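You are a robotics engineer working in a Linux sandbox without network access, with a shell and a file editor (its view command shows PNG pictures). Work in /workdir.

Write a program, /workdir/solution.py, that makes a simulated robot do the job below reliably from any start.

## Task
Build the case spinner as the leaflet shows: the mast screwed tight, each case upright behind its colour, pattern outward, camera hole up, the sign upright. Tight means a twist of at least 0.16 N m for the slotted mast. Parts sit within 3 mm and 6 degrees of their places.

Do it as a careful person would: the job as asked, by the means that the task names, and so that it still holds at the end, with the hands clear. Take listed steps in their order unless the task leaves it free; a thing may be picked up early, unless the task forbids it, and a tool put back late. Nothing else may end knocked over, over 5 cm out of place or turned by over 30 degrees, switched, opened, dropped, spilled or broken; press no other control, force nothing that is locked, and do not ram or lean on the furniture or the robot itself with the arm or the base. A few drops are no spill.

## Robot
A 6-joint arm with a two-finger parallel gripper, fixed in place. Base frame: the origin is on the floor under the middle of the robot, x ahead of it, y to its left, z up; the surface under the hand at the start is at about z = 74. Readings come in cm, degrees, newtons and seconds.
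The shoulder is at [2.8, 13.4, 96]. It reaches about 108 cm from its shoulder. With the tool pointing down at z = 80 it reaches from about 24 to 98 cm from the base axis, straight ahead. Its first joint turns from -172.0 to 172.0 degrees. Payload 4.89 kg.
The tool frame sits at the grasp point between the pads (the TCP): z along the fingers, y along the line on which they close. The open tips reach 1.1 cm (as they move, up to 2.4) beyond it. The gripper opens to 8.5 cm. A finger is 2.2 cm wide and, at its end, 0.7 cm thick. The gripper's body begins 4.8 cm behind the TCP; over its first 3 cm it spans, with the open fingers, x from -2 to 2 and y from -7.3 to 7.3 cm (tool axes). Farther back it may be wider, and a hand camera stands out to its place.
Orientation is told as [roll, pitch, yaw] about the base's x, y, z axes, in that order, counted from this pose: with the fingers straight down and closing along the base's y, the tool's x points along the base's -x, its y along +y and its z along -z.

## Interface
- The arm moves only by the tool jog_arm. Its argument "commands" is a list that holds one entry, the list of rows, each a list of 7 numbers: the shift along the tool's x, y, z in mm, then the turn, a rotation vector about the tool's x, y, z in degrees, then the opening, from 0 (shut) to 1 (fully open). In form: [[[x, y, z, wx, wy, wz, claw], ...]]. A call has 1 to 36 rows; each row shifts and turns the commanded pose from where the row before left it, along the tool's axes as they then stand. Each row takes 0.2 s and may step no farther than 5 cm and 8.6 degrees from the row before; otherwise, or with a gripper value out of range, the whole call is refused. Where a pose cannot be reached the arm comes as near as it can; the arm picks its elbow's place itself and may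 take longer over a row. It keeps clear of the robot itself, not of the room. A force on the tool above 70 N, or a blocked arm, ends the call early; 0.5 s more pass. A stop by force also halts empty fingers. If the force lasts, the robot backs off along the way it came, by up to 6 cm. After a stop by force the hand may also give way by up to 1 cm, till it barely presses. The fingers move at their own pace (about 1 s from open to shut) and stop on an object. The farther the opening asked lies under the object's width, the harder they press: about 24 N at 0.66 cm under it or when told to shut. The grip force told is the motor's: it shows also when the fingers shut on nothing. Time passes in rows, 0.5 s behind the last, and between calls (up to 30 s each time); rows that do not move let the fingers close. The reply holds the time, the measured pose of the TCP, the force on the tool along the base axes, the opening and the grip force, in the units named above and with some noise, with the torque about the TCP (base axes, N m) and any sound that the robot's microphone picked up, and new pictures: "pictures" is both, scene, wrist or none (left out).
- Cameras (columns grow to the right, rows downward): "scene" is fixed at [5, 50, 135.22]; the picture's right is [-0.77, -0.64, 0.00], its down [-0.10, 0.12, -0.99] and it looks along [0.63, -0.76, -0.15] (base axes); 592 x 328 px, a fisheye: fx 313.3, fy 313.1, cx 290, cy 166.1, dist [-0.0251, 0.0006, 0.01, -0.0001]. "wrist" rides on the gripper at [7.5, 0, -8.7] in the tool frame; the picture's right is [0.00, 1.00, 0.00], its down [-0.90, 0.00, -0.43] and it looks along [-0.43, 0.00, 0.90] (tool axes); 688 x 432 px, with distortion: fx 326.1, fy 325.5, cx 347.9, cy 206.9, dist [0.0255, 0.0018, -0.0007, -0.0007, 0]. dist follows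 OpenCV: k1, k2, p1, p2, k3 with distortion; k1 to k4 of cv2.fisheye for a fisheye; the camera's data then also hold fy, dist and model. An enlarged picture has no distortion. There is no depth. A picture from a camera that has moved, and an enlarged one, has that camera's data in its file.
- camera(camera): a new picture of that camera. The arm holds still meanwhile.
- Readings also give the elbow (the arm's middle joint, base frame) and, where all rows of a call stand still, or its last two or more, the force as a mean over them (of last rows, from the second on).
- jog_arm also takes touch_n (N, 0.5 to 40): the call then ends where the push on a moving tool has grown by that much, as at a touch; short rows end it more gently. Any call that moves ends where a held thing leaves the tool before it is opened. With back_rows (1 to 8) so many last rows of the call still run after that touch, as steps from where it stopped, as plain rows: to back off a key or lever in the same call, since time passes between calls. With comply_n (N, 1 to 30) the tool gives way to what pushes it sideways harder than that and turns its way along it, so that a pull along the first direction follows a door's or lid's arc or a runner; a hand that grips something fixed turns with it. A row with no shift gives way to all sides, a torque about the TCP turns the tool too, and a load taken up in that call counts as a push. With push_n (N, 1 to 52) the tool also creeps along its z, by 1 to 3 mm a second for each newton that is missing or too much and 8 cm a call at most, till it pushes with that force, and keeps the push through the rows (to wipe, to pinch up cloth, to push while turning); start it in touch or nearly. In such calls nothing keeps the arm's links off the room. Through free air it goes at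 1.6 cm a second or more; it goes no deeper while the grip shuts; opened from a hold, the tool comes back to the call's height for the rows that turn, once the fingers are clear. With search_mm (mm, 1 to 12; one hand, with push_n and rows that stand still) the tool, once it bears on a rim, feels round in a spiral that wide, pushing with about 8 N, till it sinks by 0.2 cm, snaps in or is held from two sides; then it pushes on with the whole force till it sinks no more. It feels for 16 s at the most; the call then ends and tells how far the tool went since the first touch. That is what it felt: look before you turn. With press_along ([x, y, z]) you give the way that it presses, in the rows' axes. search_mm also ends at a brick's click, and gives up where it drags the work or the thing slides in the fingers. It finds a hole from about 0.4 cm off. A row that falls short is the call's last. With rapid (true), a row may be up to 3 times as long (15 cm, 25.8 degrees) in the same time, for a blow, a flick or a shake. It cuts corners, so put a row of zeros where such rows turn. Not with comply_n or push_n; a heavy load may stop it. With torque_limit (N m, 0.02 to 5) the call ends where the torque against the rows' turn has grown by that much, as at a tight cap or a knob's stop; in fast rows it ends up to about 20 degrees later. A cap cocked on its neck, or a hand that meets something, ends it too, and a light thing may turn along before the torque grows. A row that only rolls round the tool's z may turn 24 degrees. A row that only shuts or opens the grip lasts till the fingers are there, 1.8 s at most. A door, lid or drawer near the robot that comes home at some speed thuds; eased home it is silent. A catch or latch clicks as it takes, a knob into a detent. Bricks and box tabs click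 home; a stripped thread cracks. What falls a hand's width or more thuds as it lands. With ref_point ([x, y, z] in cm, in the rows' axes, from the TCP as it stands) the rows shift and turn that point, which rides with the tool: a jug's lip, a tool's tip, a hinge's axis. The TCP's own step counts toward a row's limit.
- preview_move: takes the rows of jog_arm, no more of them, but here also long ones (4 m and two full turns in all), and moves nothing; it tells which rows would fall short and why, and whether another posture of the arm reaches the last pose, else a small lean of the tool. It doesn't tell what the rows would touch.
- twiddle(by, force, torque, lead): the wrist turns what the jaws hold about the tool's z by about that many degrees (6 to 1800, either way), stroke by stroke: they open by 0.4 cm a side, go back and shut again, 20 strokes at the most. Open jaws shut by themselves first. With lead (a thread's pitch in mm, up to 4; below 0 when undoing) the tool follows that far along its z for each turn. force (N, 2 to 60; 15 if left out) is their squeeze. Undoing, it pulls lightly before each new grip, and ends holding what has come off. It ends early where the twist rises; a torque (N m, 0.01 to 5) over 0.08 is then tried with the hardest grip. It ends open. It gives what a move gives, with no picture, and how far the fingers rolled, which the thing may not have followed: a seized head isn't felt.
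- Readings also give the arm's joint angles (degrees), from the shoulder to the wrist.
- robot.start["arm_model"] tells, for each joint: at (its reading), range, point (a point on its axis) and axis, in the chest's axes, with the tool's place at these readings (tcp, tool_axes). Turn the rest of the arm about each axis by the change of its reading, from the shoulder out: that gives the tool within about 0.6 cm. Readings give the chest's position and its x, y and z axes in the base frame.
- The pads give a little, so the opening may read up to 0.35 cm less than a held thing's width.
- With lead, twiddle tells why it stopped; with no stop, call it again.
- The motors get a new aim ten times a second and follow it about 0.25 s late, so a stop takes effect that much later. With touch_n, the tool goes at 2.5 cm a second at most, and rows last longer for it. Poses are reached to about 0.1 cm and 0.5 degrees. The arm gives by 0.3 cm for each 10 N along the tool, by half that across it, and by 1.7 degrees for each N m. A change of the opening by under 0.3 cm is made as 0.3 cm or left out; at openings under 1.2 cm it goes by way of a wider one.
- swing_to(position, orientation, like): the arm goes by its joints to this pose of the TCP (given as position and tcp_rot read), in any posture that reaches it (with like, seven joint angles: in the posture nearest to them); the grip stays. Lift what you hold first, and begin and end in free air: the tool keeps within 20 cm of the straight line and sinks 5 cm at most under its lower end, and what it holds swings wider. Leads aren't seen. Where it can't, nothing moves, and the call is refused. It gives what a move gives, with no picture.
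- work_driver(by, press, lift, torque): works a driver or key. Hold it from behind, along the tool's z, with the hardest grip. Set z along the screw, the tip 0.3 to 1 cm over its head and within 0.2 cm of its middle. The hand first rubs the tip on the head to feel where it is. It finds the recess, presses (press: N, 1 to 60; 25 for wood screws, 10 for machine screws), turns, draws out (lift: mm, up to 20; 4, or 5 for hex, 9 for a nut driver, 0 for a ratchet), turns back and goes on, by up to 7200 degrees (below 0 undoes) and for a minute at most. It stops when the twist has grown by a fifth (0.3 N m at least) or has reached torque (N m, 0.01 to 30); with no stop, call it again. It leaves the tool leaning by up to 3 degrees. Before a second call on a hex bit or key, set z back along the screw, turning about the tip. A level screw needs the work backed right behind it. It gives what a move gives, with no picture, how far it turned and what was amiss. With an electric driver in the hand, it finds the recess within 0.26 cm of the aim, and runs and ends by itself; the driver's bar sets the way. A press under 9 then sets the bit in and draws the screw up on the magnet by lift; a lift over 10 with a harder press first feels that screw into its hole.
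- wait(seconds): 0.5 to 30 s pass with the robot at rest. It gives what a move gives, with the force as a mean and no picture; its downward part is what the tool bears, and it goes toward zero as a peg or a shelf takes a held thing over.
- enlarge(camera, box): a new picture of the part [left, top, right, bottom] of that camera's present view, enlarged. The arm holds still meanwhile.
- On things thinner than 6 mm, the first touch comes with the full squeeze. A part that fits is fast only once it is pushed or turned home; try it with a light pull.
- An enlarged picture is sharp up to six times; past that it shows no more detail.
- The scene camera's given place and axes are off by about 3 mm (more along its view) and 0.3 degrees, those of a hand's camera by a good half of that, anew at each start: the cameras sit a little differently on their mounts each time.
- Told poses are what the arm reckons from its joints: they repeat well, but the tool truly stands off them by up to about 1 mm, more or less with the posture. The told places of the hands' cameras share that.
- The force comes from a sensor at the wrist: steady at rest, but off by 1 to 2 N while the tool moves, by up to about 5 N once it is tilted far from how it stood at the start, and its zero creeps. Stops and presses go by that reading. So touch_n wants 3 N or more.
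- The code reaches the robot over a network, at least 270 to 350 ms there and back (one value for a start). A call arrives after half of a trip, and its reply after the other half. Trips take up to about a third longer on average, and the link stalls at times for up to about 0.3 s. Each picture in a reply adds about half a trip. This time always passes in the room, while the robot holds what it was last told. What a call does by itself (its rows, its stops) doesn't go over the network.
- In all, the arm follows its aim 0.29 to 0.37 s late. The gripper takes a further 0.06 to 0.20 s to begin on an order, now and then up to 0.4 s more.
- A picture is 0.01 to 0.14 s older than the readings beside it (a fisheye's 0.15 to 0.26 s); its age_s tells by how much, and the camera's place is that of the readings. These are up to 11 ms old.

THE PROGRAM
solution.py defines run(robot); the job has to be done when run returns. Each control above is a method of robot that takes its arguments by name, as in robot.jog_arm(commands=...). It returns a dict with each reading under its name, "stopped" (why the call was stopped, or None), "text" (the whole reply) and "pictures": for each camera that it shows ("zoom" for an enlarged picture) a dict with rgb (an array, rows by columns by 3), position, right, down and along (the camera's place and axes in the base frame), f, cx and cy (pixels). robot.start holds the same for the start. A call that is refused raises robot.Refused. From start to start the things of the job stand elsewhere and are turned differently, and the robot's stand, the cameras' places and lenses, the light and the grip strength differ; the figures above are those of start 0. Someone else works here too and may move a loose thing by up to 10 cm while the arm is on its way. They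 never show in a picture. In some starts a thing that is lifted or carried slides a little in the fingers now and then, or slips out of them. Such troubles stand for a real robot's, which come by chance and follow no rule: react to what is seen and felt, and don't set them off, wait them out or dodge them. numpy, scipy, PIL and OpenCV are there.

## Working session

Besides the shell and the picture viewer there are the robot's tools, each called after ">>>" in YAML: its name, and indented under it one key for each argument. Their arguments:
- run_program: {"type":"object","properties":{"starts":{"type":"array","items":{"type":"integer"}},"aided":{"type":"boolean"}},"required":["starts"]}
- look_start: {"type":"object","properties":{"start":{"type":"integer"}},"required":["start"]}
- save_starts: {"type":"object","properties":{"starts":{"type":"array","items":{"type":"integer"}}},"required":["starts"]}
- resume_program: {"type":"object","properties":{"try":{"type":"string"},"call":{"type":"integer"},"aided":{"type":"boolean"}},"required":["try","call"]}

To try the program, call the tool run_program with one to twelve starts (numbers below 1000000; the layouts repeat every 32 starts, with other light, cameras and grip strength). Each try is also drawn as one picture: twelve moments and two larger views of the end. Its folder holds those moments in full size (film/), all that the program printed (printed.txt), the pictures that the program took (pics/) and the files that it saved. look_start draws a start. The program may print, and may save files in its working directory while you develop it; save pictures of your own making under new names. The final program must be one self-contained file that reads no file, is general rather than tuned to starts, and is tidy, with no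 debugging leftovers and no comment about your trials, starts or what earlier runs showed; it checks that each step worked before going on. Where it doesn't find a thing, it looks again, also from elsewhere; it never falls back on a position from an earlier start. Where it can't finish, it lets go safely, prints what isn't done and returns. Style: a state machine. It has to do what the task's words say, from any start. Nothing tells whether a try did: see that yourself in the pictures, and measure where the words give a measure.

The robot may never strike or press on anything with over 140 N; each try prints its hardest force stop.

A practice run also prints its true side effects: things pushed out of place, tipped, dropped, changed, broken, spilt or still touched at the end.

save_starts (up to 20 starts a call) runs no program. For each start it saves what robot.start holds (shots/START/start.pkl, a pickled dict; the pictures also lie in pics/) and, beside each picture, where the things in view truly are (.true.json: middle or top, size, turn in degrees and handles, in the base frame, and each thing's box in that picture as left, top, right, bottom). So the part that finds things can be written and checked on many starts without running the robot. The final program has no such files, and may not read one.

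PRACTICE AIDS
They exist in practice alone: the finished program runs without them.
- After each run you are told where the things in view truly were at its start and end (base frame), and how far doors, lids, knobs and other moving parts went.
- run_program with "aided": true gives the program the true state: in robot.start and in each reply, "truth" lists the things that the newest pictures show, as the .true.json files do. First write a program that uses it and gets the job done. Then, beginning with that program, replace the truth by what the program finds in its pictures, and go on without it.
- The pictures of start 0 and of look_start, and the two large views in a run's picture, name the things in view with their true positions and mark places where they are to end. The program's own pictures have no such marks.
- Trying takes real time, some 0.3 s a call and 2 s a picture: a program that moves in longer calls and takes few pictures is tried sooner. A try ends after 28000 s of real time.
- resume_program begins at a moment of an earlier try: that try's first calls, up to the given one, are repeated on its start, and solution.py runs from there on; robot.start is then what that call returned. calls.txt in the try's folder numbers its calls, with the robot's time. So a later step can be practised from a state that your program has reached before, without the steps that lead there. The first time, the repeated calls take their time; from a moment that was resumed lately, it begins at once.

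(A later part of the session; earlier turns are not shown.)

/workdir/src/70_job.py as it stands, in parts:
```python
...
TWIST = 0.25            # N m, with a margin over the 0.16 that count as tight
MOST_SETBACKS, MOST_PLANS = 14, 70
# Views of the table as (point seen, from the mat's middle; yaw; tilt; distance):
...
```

```bash
cd /workdir && cat src/60_plan.py
```

```text
# --------------------------------------------------------------------------
# Planning
# --------------------------------------------------------------------------

X_AXIS, Y_AXIS = np.eye(3)[:2]
PAD_HALF = 1.1
APPROACH, LIFT, RETREAT = 10.0, 5.0, 6.0
SAG = 2.3       # how far a part may slide down in the fingers unseen
AMPLE = 2.6
PUSH_GAP = 0.9      # between the fingers and a part when a push begins
SHUT_REACH = 2.36   # of the shut fingers' ends beyond the TCP


class Grasp:
    """A way to hold a part: the tool's pose in the part's frame, and the opening on it and on the way to it."""

    def __init__(self, tip, way, closing, width, room, cost, can_build=True):
        self.tool = pose(np.array([np.cross(closing, way), closing, way]).T, tip - way * tip_reach(width))
        self.width, self.opening, self.cost, self.can_build = width, width + room, cost, can_build
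        self.clings = width >= FULL_OPENING     # such a part stays in the open hand unless a rack strips it off


def slanted(lean, down=-UP):
    """The fingers' direction, leant from one that points down at the part toward the part's x axis."""
    return down * math.cos(math.radians(lean)) + X_AXIS * math.sin(math.radians(lean))


def corner_drop(lean):
    """How far a leaning finger's corner lies under the middle of its tip."""
    return PAD_HALF * abs(math.sin(math.radians(lean)))


def round_grasps(width, height):
    return [Grasp(height * UP, -UP, turn(z=yaw)[:3, 1], width, room, 0.0)
            for yaw in range(0, 360, 15) for room in (2.4, 1.3)]


def lying_grasps(down, width, depths, offsets=(0.5, 2.0), rooms=(2.0, 1.2), frame=np.eye(4), leans=(0, 20, 35, 45, 55), cost=0.0):
    """Grasps along a frame's z axis on a part that lies on a face; they lean along its x axis, so that it can be stood up."""
    grasps = []
    for lean, x, side, depth, room, end in itertools.product(leans, offsets, (-1, 1), depths, rooms, (-1, 1)):
        tip = np.array([-end * x, 0, width / 2]) + down * (depth - corner_drop(lean))
        grasps.append(Grasp(tip, slanted(end * lean, down), side * UP, width, room, cost + 1.0 - depth, can_build=False))
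        grasps[-1].tool = frame @ grasps[-1].tool
    return grasps


def edge_grasps(spots, width, depth):
    """Grasps on both faces of a part that has fallen any way round; a spot on its edge is (x, z, the lean that leads inward)."""
    return [Grasp(np.array([x, 0, z]) + depth * slanted(inward + lean), slanted(inward + lean), side * Y_AXIS, width, room, 1.0, False)
            for (x, z, inward), lean, side, room in itertools.product(spots, range(-45, 46, 15), (-1, 1), (2.0, 1.2))]


def corner_spots(half, bottom, top):
    return [(side * half, z, -side * inward) for side in (-1, 1) for z, inward in ((top, 45), (bottom, 135))]


def mast_grasps():
    """Upright it is taken by the head; lying, by the shaft, where it swings the more the farther that is from its weight."""
    grasps = round_grasps(3.2, MAST_HEIGHT - 3.3)
    for lean, height, side, room in itertools.product((35, 45, 55, 75, 90, 105, 120), np.arange(3.7, 12), (-1, 1), (2.0, 1.0)):
        tip = np.array([1.05 - corner_drop(90 - lean), 0, height])
        if height > 6.5 or lean > 60:
            grasps.append(Grasp(tip, slanted(lean), side * Y_AXIS, 1.6, room, 0.08 * (height - 9) ** 2, can_build=False))
    return grasps


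def holder_grasps():
    grasps = []
    for x, lean, side in itertools.product((0, -2, 2, -2.7, 2.7, -3.3, 3.3), range(-60, 61, 15), (-1, 1)):
        cost = 0.05 * abs(x) + (0.4 if x * side > 0 else 0.0)
        for room in (2.0, 1.2):
            if abs(lean) <= 30:
                tip = np.array([x, 0.795, HOLDER_FRONT + 0.35 + corner_drop(lean)])
                grasps.append(Grasp(tip, slanted(lean), side * Y_AXIS, 0.3, room, cost))
            if abs(x) < 3 or abs(lean) <= 15:
                tip = np.array([x, 0, 0.7 + corner_drop(lean)])
                grasps.append(Grasp(tip, slanted(lean), side * Y_AXIS, 1.89, room, cost + 0.3))
    grasps += edge_grasps(corner_spots(3.6, 0.8, 2.5) + [(0, 0.5, 180)], 1.89, 1.7)
    return grasps + lying_grasps(Y_AXIS, HOLDER_FRONT, (0.45, 0.0)) + lying_grasps(-Y_AXIS, HOLDER_HEIGHT, (0.65, 0.0))


def case_grasps():
    """A hollow case sits firmly by a top corner, with the camera outside that.

    Lying hollow up it is taken by a wall; lying pattern up it just fits into the open hand, and more
    loosely so by its rounded shoulders.
    """
    grasps = [Grasp(np.array([3.25 * side, 0, CASE_HEIGHT - 1.1]) + depth * slanted(lean), slanted(lean), -side * Y_AXIS,
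                    1.14, room, 1.7 - depth)
              for side in (-1, 1) for lean in range(-40, 41, 10) for depth in (1.7, 1.2) for room in (2.0, 1.3)]
    grasps += edge_grasps(corner_spots(3.25, 1.1, CASE_HEIGHT - 1.1) + [(-3.6, 6.5, 90), (3.6, 6.5, -90)], 1.14, 1.7)
    left, right = (shift(x, 0, CASE_HEIGHT / 2) @ turn(y=90) for x in (-CASE_HALF, CASE_HALF - CASE_WALL))
    walls = [(shift(z=-down) @ wall, 0.15 * down) for wall in (left, right) for down in (0, 2.4, 4.8)]
    walls += [(shift(x, 0, z), 1.0) for x in (-1.8, 1.8) for z in (0, CASE_HEIGHT - CASE_WALL)]
    for wall, cost in walls:
        grasps += lying_grasps(-Y_AXIS, CASE_WALL, (0.2,), (-0.3,), frame=wall, cost=cost)
    grasps += lying_grasps(Y_AXIS, 2 * CASE_HALF - 0.1, (-0.33,), (0, 1), (0.8,), left @ shift(z=0.05), (0,))
    return grasps + lying_grasps(Y_AXIS, 2 * CASE_HALF, (0.25,), (-0.8, -2.5), (0.8,), left, (35, 45, 55))


def sign_grasps():
    grasps = [Grasp(np.array([x, 0, SIGN_HEIGHT - 3.4 + corner_drop(lean)]), slanted(lean), side * Y_AXIS, 0.4, room, 0.15 * abs(x))
              for x in (0, -2, 2, -3.5, 3.5) for lean in range(-45, 46, 15) for side in (-1, 1) for room in (2.0, 1.2)]
    grasps += edge_grasps(corner_spots(4.6, 0.9, SIGN_HEIGHT - 0.9) + [(0, 0.5, 180)], 0.4, 2.0)
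    return grasps + [grasp for down in (Y_AXIS, -Y_AXIS) for grasp in lying_grasps(down, SIGN_HEIGHT, (0.11,), (-0.8, 1.5))]


GRASPS = {RING: round_grasps(4.8, 0.2), COLLAR: round_grasps(3.0, 0.2), DISC: round_grasps(3.4, 0.7),
          MAST: mast_grasps(), HOLDER: holder_grasps(), SIGN: sign_grasps(), **{case: case_grasps() for case in CASES.values()}}
CASE_SHELL = Kind('shell', [box((-CASE_HALF, CASE_HALF), (-0.58, -0.38), (0, CASE_HEIGHT)),
                            *(box((-CASE_HALF, CASE_HALF), (-0.58, 0.58), (z, z + CASE_WALL)) for z in (0, CASE_HEIGHT - CASE_WALL)),
                            *(box((x, x + CASE_WALL), (-0.58, 0.58), (0, CASE_HEIGHT)) for x in (-CASE_HALF, CASE_HALF - CASE_WALL))])
LEAFLET = Kind('leaflet', [box((0, 15), (-27, 27), (0, 34))])
SHELF = Kind('shelf', [box((0, 30), (-80, 80), (0, 30))])


def way_off(tools):
    """The way in which the open hand leaves a part: up, or backward if it leans far."""
    return np.where(tools[..., 2:3, 2] > -0.84, -tools[..., :3, 2], UP)


def set_down_rise(thing):
    return 3.5 if thing.kind.rack else 2.0


class Plan:
    """How a thing is held, where it goes, and from how far above it is lowered there."""

    def __init__(self, thing, grasp, goal, rise, cost):
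        self.thing, self.goal, self.rise, self.cost = thing, goal, rise, cost
        self.start = thing.pose
        self.chosen, self.grasp = grasp, copy.copy(grasp)   # the second follows how the thing truly sits in the hand
        self.can_regrip = thing.kind.rack is not None and grasp.can_build


class Planner:
    """Finds grasps, places to set things down, places to look from, and ways that touch nothing."""

    def __init__(self, world, kinematics):
        self.world, self.kinematics = world, kinematics
        self.random = np.random.default_rng(1)
        self.failures = collections.Counter()   # of grasps
        self.bad_spots = []

    def blame(self, plan):
        """Makes the grasp of a plan that went wrong dearer, and the spots at both its ends."""
        self.failures[plan.chosen] += 1
        self.bad_spots += [(plan.start @ plan.chosen.tool)[:3, 3], plan.goal[:3, 3]]

    def dread(self, poses):
        """A cost for each pose that grows with the plans that went wrong near it."""
        return sum(np.exp(-np.square(poses[..., :3, 3] - spot).sum(-1) / 4) for spot in self.bad_spots)

    def obstacles(self, spared=None):
        """The things, and the room behind and above the mat that the leaflet and the shelf may take up."""
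        things = [thing for thing in self.world.things if thing is not spared]
        for mat in self.world.every(MAT):
            things += [Thing(LEAFLET, shift(*mat.pose[:3, 3]) @ shift(19.3) @ turn(y=35)), Thing(SHELF, shift(*mat.pose[:3, 3]) @ shift(18, 0, 64))]
        return things

    def balls(self, tools, width, load=None):
        """The hand, the arm's near end and the points of a load, slid or not, as balls for each pose of the tool."""
        balls = hand_balls(round(width, 1))
        if load is not None:
            balls = np.vstack([balls, np.c_[load, np.zeros(len(load))], np.c_[load, np.zeros(len(load))]])
        centres = balls[:, :3] @ tools[:, :3, :3].transpose(0, 2, 1) + tools[:, None, :3, 3]
        if load is not None:
            centres[:, -len(load):, 2] -= SAG
        arm = self.kinematics.solve(tools)[2]
        return np.concatenate([centres, arm], 1), np.r_[balls[:, 3], np.full(arm.shape[1], ARM_RADIUS)]

    def clearances(self, tools, width, obstacles, load=None):
        """For the table and each obstacle, and for each pose of the tool: the gap, up to an ample one."""
        centres, radii = self.balls(np.array(tools), width, load)
        gaps = np.full((1 + len(obstacles), len(tools)), AMPLE)
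        gaps[0] = np.minimum(AMPLE, (centres[..., 2] - radii).min(1) - TABLE_TOP)
        by_axis = np.ascontiguousarray(centres.transpose(2, 0, 1))
        lows, highs = by_axis - radii - AMPLE, by_axis + radii + AMPLE
        low, high = lows.min((1, 2)), highs.max((1, 2))
        for row, thing in zip(gaps[1:], obstacles):
            middle, extent = thing.middle, np.abs(thing.pose[:3, :3]) @ thing.kind.half
            if (low < middle + extent).all() and (high > middle - extent).all():
                tool, ball = np.nonzero(((lows < (middle + extent)[:, None, None]) & (highs > (middle - extent)[:, None, None])).all(0))
                if len(tool):
                    np.minimum.at(row, tool, thing.distance(centres[tool, ball]) - radii[ball])
        return gaps

    def tightness(self, grasp, where, thing, way_out):
        """A cost for how near the hand comes to things, holding a part at a pose and leaving it open; infinite for a touch."""
        tool, others = where @ grasp.tool, self.obstacles(thing)
        shut = self.clearances([shift(z=rise) @ tool for rise in (0, 2, LIFT)], grasp.width, others).min(1)
        if shut.min() < 0.08:
            return math.inf
        leaving = [shift(*way_out * distance) @ tool for distance in (0, 1.2, 2.5, 4, 6, 8, APPROACH)]
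        itself = Thing(CASE_SHELL if thing.kind.rack is CASE_RACK else thing.kind, where)
        opened = self.clearances(leaving, grasp.opening, others + [itself]).min(1)
        gaps = np.minimum(np.r_[shut, AMPLE], opened)
        return math.inf if gaps.min() < 0.08 else 3 * np.square(np.maximum(0.9 - gaps, 0)).sum()

    def strain(self, tools, offsets):
        """A cost for each pose that grows with lean and near the end of the reach; infinite if it or a pose off it is beyond."""
        reserve, last, _ = self.kinematics.solve(tools)
        for offset in offsets:
            beside = tools.copy()
            beside[:, :3, 3] += offset
            reserve = np.minimum(reserve, self.kinematics.solve(beside)[0])
        lean = np.degrees(np.arccos(np.clip(-tools[:, 2, 2], -1, 1)))
        cost = 0.015 * lean + 0.25 * np.maximum(4 - reserve, 0) + 0.003 * np.abs(last) + 3 * np.square(tools[:, 2, 1])
        return np.where((reserve < 0) | (lean > 63), math.inf, cost)

    def strain_at_goal(self, tools, rise):
        return self.strain(tools, [(rise + SAG) * UP, RETREAT * way_off(tools)])

    def plans(self, thing, goals, rise, is_building=True):
        """The best way to take a thing to each of some poses, coming down from a rise above it; the cheapest first.

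        The costs of tightness at both ends are slow to find, so they are added only as a way comes up in the queue.
        """
        grasps = [grasp for grasp in GRASPS[thing.kind]
                  if (grasp.can_build or not is_building) and not (grasp.clings and thing.is_on_edge)]
        holds, start = np.array([grasp.tool for grasp in grasps]), thing.as_taken
        picks = start @ holds
        costs = self.strain(picks, [LIFT * UP, -APPROACH * picks[:, :3, 2]]) + self.dread(picks)
        costs += [grasp.cost + 0.5 * self.failures[grasp] for grasp in grasps]
        costs = costs + np.reshape([self.strain_at_goal(goal @ holds, rise) + self.dread(goal) for goal in goals], (-1, len(costs)))
        costs[np.ix_([not Thing(thing.kind, goal).is_on_edge for goal in goals], [grasp.clings for grasp in grasps])] = math.inf
        at_pick = functools.cache(lambda h: self.tightness(grasps[h], start, thing, -picks[h, :3, 2]))
        queue = sorted((cost, 0, g, h) for (g, h), cost in np.ndenumerate(costs) if cost < math.inf)
        tried, served = 0, set()
        while queue:
            cost, known, g, h = heapq.heappop(queue)
            if g in served:
                continue
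            if known == 2:
                served.add(g)
                yield Plan(thing, grasps[h], goals[g], rise, cost)
            elif known == 0 or tried < 400:
                cost += self.tightness(grasps[h], goals[g], thing, way_off(goals[g] @ holds[h])) if known else at_pick(h)
                tried += known
                if cost < math.inf:
                    heapq.heappush(queue, (cost, known + 1, g, h))

    def open_places(self, thing, attitude):
        """Poses with an attitude on the most open parts of the mat."""
        mat, chosen = self.world.the(MAT), []
        spots = carry(mat.pose, np.mgrid[-10:8.1:2, -34:34.1:2, 1:2].reshape(3, -1).T * (1, 1, MAT_THICKNESS))
        room = np.min([other.distance(spots + height * UP) for other in self.obstacles(thing) if other is not mat
                       for height in (0.5, 3)], axis=0)
        radius = np.linalg.norm(carry(attitude, thing.kind.corners)[:, :2], axis=1).max()
        costs = 0.3 * np.maximum(13 - room, 0) + 0.01 * np.linalg.norm(spots - thing.middle, axis=1)
        for i in np.argsort(costs + 0.04 * np.maximum(mat.middle[0] - 4 - spots[:, 0], 0)):
            if len(chosen) < 5 and room[i] > radius + 0.9 and all(math.dist(spots[i], spots[j]) > 5 for j in chosen):
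                chosen.append(i)
        return [shift(*spots[i]) @ turn(z=yaw) @ attitude for i in chosen for yaw in range(0, 360, 30)]

    def free_places(self, thing, rests):
        """Poses in which a thing can be left: on the open mat or, for a flat part on edge, in the empty racks."""
        racks = [rack.pose for rack in self.world.every(thing.kind.rack)
                 if all(other.distance(carry(rack.pose, 2 * UP)) > 1.5 for other in self.obstacles(thing) if other.kind in NEEDED)]
        places = []
        for attitude in (thing.kind.rests[rest] for rest in rests):
            if Thing(thing.kind, attitude).is_on_edge:
                places += [rack @ turn(z=yaw) @ attitude for rack in racks for yaw in (0, 180)]
            else:
                places += self.open_places(thing, attitude)
        return places

    def in_the_way(self, part, seat):
        """The other loose things that lie in a part's seat, or just over or under it."""
        column = np.vstack([carry(shift(z=rise) @ seat, part.kind.body) for rise in (-1.5, 0, 3)])
        return [thing for kind in NEEDED if kind is not FOOT for thing in self.world.loose(kind)
                if thing is not part and thing.distance(column).min() < 0.6]

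    def ways_aside(self, thing, rests):
        return self.plans(thing, self.free_places(thing, rests), set_down_rise(thing), False)

    def detour(self, thing, goals, rise):
        """A plan that sets a thing down, upright if it can, where it can be taken on to its goal or to a better rest."""
        onward = [(goals, rise, True)]
        for endings in ('upright', 'end', ('lying', 'back', 'front')):
            places = self.free_places(thing, [rest for rest in thing.kind.rests if rest.endswith(endings)])
            options = ((plan.cost + self.cost_onward(plan, onward), plan) for plan in self.plans(thing, places, set_down_rise(thing), False))
            options = list(itertools.islice((option for option in options if option[0] < math.inf), 8))
            if options:
                return min(options, key=lambda option: option[0])[1]
            onward.append((places, set_down_rise(thing), False))
        return None

    def cost_onward(self, plan, ways):
        """The cost of going on from a plan's goal by the first of some ways that is open; each later one counts as dearer."""
        thing = plan.thing
        before, thing.pose = thing.pose, plan.goal
        cost = next((5 * rank + onward.cost for rank, way in enumerate(ways) for onward in self.plans(thing, *way)), math.inf)
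        thing.pose = before
        return cost

    def slides(self, thing, others):
        """Level shifts, with their costs, that take a thing past some others to where the mat is more open."""
        mat, body, found = self.world.the(MAT), carry(thing.pose, thing.kind.body), []
        for yaw, length in itertools.product(range(0, 360, 15), (3, 5, 8, 12, 16)):
            way = length * turn(z=yaw)[:3, 0]
            x, y, _ = carry(inverse(mat.pose), thing.middle + way)
            if -12.5 < x < 9 and abs(y) < 35:
                gaps = np.array([other.distance(body + np.linspace(0, way, length + 1)[:, None]).min(1) for other in others])
                if (gaps.min(1) > np.minimum(gaps[:, 0], 0.6) - 0.15).all() and gaps[:, -1].min() > gaps[:, 0].min() + 0.5:
                    slant = 1 - np.abs(unit(way) @ thing.pose[:3, :3]).max()
                    found.append((0.5 * max(6 - gaps[:, -1].min(), 0) + 0.05 * length + 5 * slant, way))
        return found

    def pushers(self, thing, way, aside):
        """Poses of the tool with the shut fingers just over the mat behind a thing, so far aside of its middle's way.

        The hand never leans back, which would wedge a thin part under the finger tips.
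        """
        frame = shift(*thing.middle) @ turn(z=heading(way)) @ shift(y=aside)
        along, across, _ = carry(inverse(frame) @ thing.pose, thing.kind.body).T
        spot = carry(frame, X_AXIS * (along[np.abs(across) < 1.6].min(initial=0) - PUSH_GAP - PAD_HALF))
        tools = np.array([pose(frame[:3, :3], spot) @ turn(x=sideways) @ turn(y=forward) @ tool_pose((0, 0, 0), yaw)
                          for yaw in range(0, 360, 90) for sideways in range(-40, 41, 20) for forward in (0, 15, 30)])
        tools[:, 2, 3] = self.world.the(MAT).pose[2, 3] + MAT_THICKNESS + 0.06 + np.abs(tools[:, 2, :2]) @ (PAD_HALF, 0.7)
        return tools @ shift(z=-SHUT_REACH)

    def push(self, thing):
        """A plan that pushes a thing into the open, or None."""
        others = [other for other in self.obstacles(thing) if other.kind is not MAT and other.distance(thing.middle) < 45]

        def easiest(cost, way, aside):
            tools = self.pushers(thing, way, aside)
            costs = cost + self.strain(tools, [way, way + RETREAT * UP, -APPROACH * tools[:, :3, 2]]) + self.dread(tools)
            checks = [(np.eye(4), shift(z=-distance), others + [thing]) for distance in (0, 2, 4, 7, APPROACH)]
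            checks += [(shift(*share * way), np.eye(4), others) for share in np.linspace(0.15, 1.1, 7)]
            gaps = np.full(len(tools), AMPLE)
            for along, back, obstacles in checks:
                alive = (costs < math.inf) & (gaps > 0.3)
                if alive.any():
                    gaps[alive] = np.minimum(gaps[alive], self.clearances(along @ tools[alive] @ back, 0.0, obstacles)[1:].min(0))
            costs += np.where(gaps > 0.3, 3 * np.square(np.maximum(1.0 - gaps, 0)), math.inf)
            tool = inverse(thing.pose) @ tools[costs.argmin()]
            grasp = Grasp(carry(tool, tip_reach(0) * UP), tool[:3, 2], tool[:3, 1], 0.0, 0.0, 0.0, can_build=False)
            return Plan(thing, grasp, shift(*way) @ thing.pose, 0.0, costs.min())

        options = sorted(((cost + 0.12 * abs(aside) * np.linalg.norm(way), way, aside)
                          for cost, way in self.slides(thing, others) for aside in (0, -1.8, 1.8)), key=lambda option: option[0])
        plans = (plan for plan in itertools.starmap(easiest, options) if plan.cost < math.inf)
        return min(itertools.islice(plans, 6), key=lambda plan: plan.cost, default=None)

    def cost_at(self, thing, grasp, goal, rise):
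        """The cost of putting a thing that is held to a goal."""
        tool = goal @ grasp.tool
        if grasp.clings and not Thing(thing.kind, goal).is_on_edge:
            return math.inf
        return self.strain_at_goal(tool[None], rise)[0] + self.tightness(grasp, goal, thing, way_off(tool))

    def way_down(self, plan, places, shunned=None):
        """A plan that sets the thing that is held down on one of some places, upright if that is not a rest to be shunned."""
        thing, rise = plan.thing, set_down_rise(plan.thing)
        dislikes = [10 if rest == shunned else 5 * (rest != 'upright') for rest in (Thing(thing.kind, goal).rest for goal in places)]
        for grasp in (plan.grasp, plan.chosen):
            costs = np.add([self.cost_at(thing, grasp, goal, rise) for goal in places], dislikes)
            if (costs < math.inf).any():
                other = Plan(thing, plan.chosen, places[costs.argmin()], rise, costs.min())
                other.grasp = copy.copy(grasp)
                return other
        raise Trouble(f'there is no place to set the {thing.kind.name} down')

    def viewpoint(self, target, yaw, tilt, distance, camera):
        """A pose in reach and in free air from which the camera sees a point about as asked, or None."""
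        options = itertools.product((0, -25, 25, -50, 50, -80, 80, 180), (1, 0.6, 1.3, 0.2), (0, 5, -4, 11))
        for swing, share, farther in sorted(options, key=lambda o: abs(o[0]) / 25 + 3 * abs(o[1] - 1) + abs(o[2]) / 6):
            tool = turn(z=yaw + swing) @ turn(y=12 - tilt * share) @ pose(POINTING_DOWN)
            sight = (turn(z=yaw + swing) @ turn(y=-tilt * share))[:3, :3] @ -UP
            tool = shift(*(target - (distance + farther) * sight - carry(tool, camera.mount[:3, 3]))) @ tool
            if self.kinematics.reserve(tool) > 1.5 and self.clearances([tool], FULL_OPENING, self.obstacles()).min() > 2.5:
                return tool
        return None

    def is_open(self, a, b, width, obstacles, load):
        """Tells whether the straight way from a to b is in reach and no tighter than it has to be; least, if it is plumb."""
        tools = np.array([a] + self.kinematics.between(a, b, 2.0, 8.0))
        reserve = self.kinematics.solve(tools)[0]
        if reserve.min() < min(0.0, reserve[0] - 0.1):
            return False
        gaps = self.clearances(tools, width, obstacles, load)
        if np.abs(a - b)[:2].max() < 1e-3:
            return bool((gaps.min(1) > np.minimum(0.3, gaps[:, 0] - 0.1)).all())
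        return bool((gaps[:, 1:].min(1) > np.clip(gaps[:, [0, -1]].min(1) - 0.15, 0.5, 1.5)).all())

    def route(self, start, goal, width, held=None, grasp=None):
        """Waypoints that lead up from a pose, across above the loose things, and down to another pose."""
        obstacles, load = self.obstacles(held), None if held is None else carry(inverse(grasp.tool), held.kind.body)
        is_open = functools.partial(self.is_open, width=width, obstacles=obstacles, load=load)
        depth = max(tool[2, 3] - (centres[0, :, 2] - radii).min()
                    for tool in (start, goal) for centres, radii in [self.balls(tool[None], width, load)])
        is_short = math.dist(start[:2, 3], goal[:2, 3]) < 4 and gap(start, goal)[1] < 15
        lowest = max(start[2, 3], goal[2, 3]) if is_short else TABLE_TOP + (7 if held else 9) + depth
        for rise in range(0, 24, 3):
            first, last = (shift(z=max(0.0, lowest + rise - tool[2, 3])) @ tool for tool in (start, goal))
            if is_open(first, last) and is_open(start, first) and is_open(goal, last):
                return [first, last, goal]
        way = self.way_round(start, goal, is_open, lambda tool: self.clearances([tool], width, obstacles, load).min() > 1.2)
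        waypoints, here = [], 0
        while here < len(way) - 1:
            here = next(there for there in range(len(way) - 1, here, -1) if there == here + 1 or is_open(way[here], way[there]))
            waypoints.append(way[here])
        return waypoints

    def way_round(self, start, goal, is_open, is_roomy):
        """Grows ways from both ends, first straight up and then by steps at random, until two of them can be joined."""
        trees = [[[end]] + [[end, above] for above in (shift(z=rise) @ end for rise in (1.5, 3, 6, 9)) if is_open(end, above)]
                 for end in (start, goal)]
        for attempt in range(2000):
            ways, others = trees[attempt % 2], trees[1 - attempt % 2]
            way = ways[self.random.integers(len(ways))]
            step = self.random.normal((-1, 0, 1, 0, 0, 0), (4, 4, 3, 8, 8, 25)) * self.random.uniform(0.4, 1.6)
            attitude = self.kinematics.attitude(way[-1]) + step[3:]
            tool = tool_pose(way[-1][:3, 3] + step[:3], attitude[2], attitude[:2])
            if self.kinematics.reserve(tool) > 0.5 and is_roomy(tool) and is_open(way[-1], tool):
                ways.append(way + [tool])
                for other in (min(others, key=lambda other: np.dot(gap(other[-1], tool), (1, 0.15))), others[-1]):
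                    if is_open(tool, other[-1]):
                        joined = ways[-1] + other[::-1]
                        return joined[::-1] if attempt % 2 else joined
        raise Trouble('no free way was found')
```

```bash
cd /workdir && cat tmp/u7.py tmp/u8.py && (OMP_NUM_THREADS=1 timeout 500 python tmp/u7.py > tmp/o7.txt 2>&1 & OMP_NUM_THREADS=1 timeout 500 python tmp/u8.py > tmp/o8.txt 2>&1; wait); cut -c1-250 tmp/o7.txt tmp/o8.txt; cat dev/x3.py; cat dev/inject.py
```

```text
exec(open('/workdir/tmp/q1.py').read())
for i,(run,k) in enumerate(STUCK):
    pass
    job,step,thing=stuck_job(run,k); t0=time.time(); p=job.planner.push(thing)
    print(i,run,k,thing.kind.name,thing.rest,p and (round(p.cost,1),(p.goal-thing.pose)[:2,3].round(),p.grasp.tool[:3,3].round(1),job.arm.kinematics.attitude(thing.pose@p.grasp.tool).round()),round(time.time()-t0,1))
    if p: thing.pose=job.world.grounded(Thing(thing.kind,p.goal),thing).pose; chain(job,step,thing)
exec(open('/workdir/tmp/p3.py').read().split("if __name__")[0])
for run,xy,yaw in (('028_start196',(-1,-12),10),('028_start204',(-3,-12),163),('027_start184',(1,-14),6),('027_start176',(-4,-11),350)):
    use(run); S=[s for s in snaps(run) if s['tag']=='choose' and sum(p is not None for p in s['parts'])==13]
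    job=Job(Rb()); restore(job,S[0]); W=job.world; P=job.planner; th=W.the(SIGN)
    th.pose=shift(*(W.the(FOOT).middle[:2]+xy),74.8)@turn(z=yaw)@SIGN.rests['on its back']
    pass
    print(); print(play(job))
0 028_start192 0 sign on its back None 0.4
1 028_start199 0 pink case on its front (np.float64(3.0), array([-14.,   8.]), array([ 1.8,  2.3, 16.9]), array([-17.,  10.,  60.])) 3.0
detour c=4.7 on its front [ 21.  28. -37.] -> upright [ 81. -26.  75.] [  0. -55.   0.] tcp [-4.2  2.5  8.6] 0.2 2.2 0.2s
final c=0.4 upright [  0.  -0. -90.] -> upright [69. 12. 78.] [-0.  0. -0.] tcp [ 3.2  0.  14.6] 1.14 3.1 0.0s
2 028_start201 0 holder on its front None 2.0
3 028_start202 0 green case on its front None 1.9
4 028_start210 0 holder on its front None 3.2
5 028_start212 0 pink case on its left end None 3.9
6 028_start195 0 green case on its front None 1.6
7 028_start195 2 sign on its back (np.float64(3.0), array([-2.,  8.]), array([-7.8, -2.2,  0.9]), array([ 0.,  0., 15.])) 1.3
detour c=3.8 on its back [ 45.   0. -90.] -> on its right end [ 68. -14.  80.] [ -0. -45.  -0.] tcp [-0.6 -2.   3. ] 6.0 8.0 0.1s
final c=1.5 on its right end [ 60.  -0. -90.] -> upright [64. 11. 95.] [-17. -25. -34.] tcp [-1.3  0.   5.3] 0.4 2.4 0.0s

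PUSH w0.0 c3.0 2s |  its back w6.0 c4.6 1s |  left end w6.0 c3.6 0s | STEP w0.4 c2.3 0s

PUSH w0.0 c3.4 2s | right end w6.0 c3.9 0s | STEP w0.4 c1.8 0s

PUSH w0.0 c4.3 3s |  left end w6.0 c5.3 0s | STEP w0.4 c3.8 0s

PUSH w0.0 c3.1 3s | right end w6.0 c4.8 0s | STEP w0.4 c2.6 0s

def run(robot):
    proxy = Proxy(robot); job = DEV['job'] = Job(proxy)
    st = {k: v for k, v in proxy.start.items() if k != 'truth'}
    st['pictures'] = {c: {k: v for k, v in p.items() if k != 'rgb'} for c, p in st['pictures'].items()}
    dump('start', start=st)
    def until(state, stop=(State.CHOOSE,)):
        while state not in stop:
            try: state = getattr(job, state.value)()
            except Trouble as e:
                print(f'Trouble in state {state.name}: {e}'); job.setbacks += 1
                if job.setbacks > 12: raise
                state = State.RECOVER
        return state
    until(State.SURVEY); W, P = job.world, job.planner
    rng = np.random.default_rng(int(job.robot.start['pictures']['wrist']['rgb'].sum()))
    for kind, tilt in ((SIGN, 25), (CASES['pink'], -20), (CASES['orange'], 20), (CASES['blue'], 20)):
        thing = W.the(kind); job.step = None
        places = [g @ turn(x=tilt) for g in (shift(z=0.9) @ g for g in P.open_places(thing, kind.rests['upright']))]
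        job.plan = next(P.plans(thing, places, 2.0, False), None)
        if not job.plan: continue
        if until(State.REACH, (State.CHOOSE, State.CARRY)) is State.CHOOSE: continue
        job.travel(job.plan.goal @ job.plan.grasp.tool)
        job.is_carrying = False; job.arm.set_opening(6.0); job.go(job.arm.aim @ shift(z=-8), stride=1.0)
        thing.pose, thing.is_lost = job.plan.goal, True
        until(State.SEARCH); thing = W.the(kind)
        log('LYING', kind.name, thing.rest, thing.middle, terr(thing))
        job.plan = P.push(thing) if tilt < 0 or kind is SIGN else None
        if job.plan:
            before = thing.pose; goal = job.plan.goal
            until(State.REACH); thing = W.the(kind)
            log('PUSHED', job.arm.kinematics.attitude(before @ job.plan.grasp.tool), kind.name, 'wanted', (goal - before)[:2, 3], 'got', thing.middle - carry(before, kind.centre), gap(before, thing.pose)[1])
        for n in range(3):
            thing = W.the(kind)
            if thing.is_lost or thing.is_on_edge: break
            job.plan = next(P.ways_aside(thing, ['upright']), None) or next(P.ways_aside(thing, ['on its left end', 'on its right end']), None)
            job.plan = job.plan or P.push(thing)
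            if not job.plan: log('no plan'); break
            log('  plan DETOUR', kind.name, f'cost={job.plan.cost:.1f}', job.plan.grasp.tool[:3, 3], job.plan.grasp.width)
            until(State.REACH)
            if W.missing(): until(State.SEARCH)
    log('END')

MOST_SETBACKS = 13
DROPS = dict(case=0.5, holder=0.2, sign=0.4, mast=0.25, disc=0.1, ring=0.1, collar=0.1)
_travel = Job.travel
def travel(job, goal):
    rng = DEV.setdefault('rng', np.random.default_rng(int(job.robot.start['pictures']['wrist']['rgb'].sum())))
    seen = DEV.setdefault('seen', [])
    if job.is_carrying and job.step and job.step not in seen:
        seen.append(job.step); thing, grasp = job.plan.thing, job.plan.grasp
        if rng.random() < DROPS[thing.kind.name.split()[-1]]:
            poses, last = [], job.arm.aim
            for w in job.planner.route(job.arm.aim, goal, grasp.width, thing, grasp):
                if max(gap(last, w)) > 1e-3: poses += job.arm.kinematics.between(last, w, 2.5, 6.0)
                last = w
            job.arm.run(poses[:rng.integers(2, len(poses))])
            log('  INJECTED DROP', thing.kind.name, carry(job.arm.tool @ inverse(grasp.tool), thing.kind.centre))
            job.arm.set_opening(grasp.width + 1.5); job.arm.set_opening(0.0); job.check_grip()
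    return _travel(job, goal)
Job.travel = travel
```

```bash
cd /workdir && sed -i 's/^MOST_SETBACKS, MOST_PLANS = 14, 70/MOST_SETBACKS, MOST_PLANS = 24, 80/' src/70_job.py && python build.py && wc solution.py && python -c "import solution"
```

```text
  2118  13708 113633 solution.py
```

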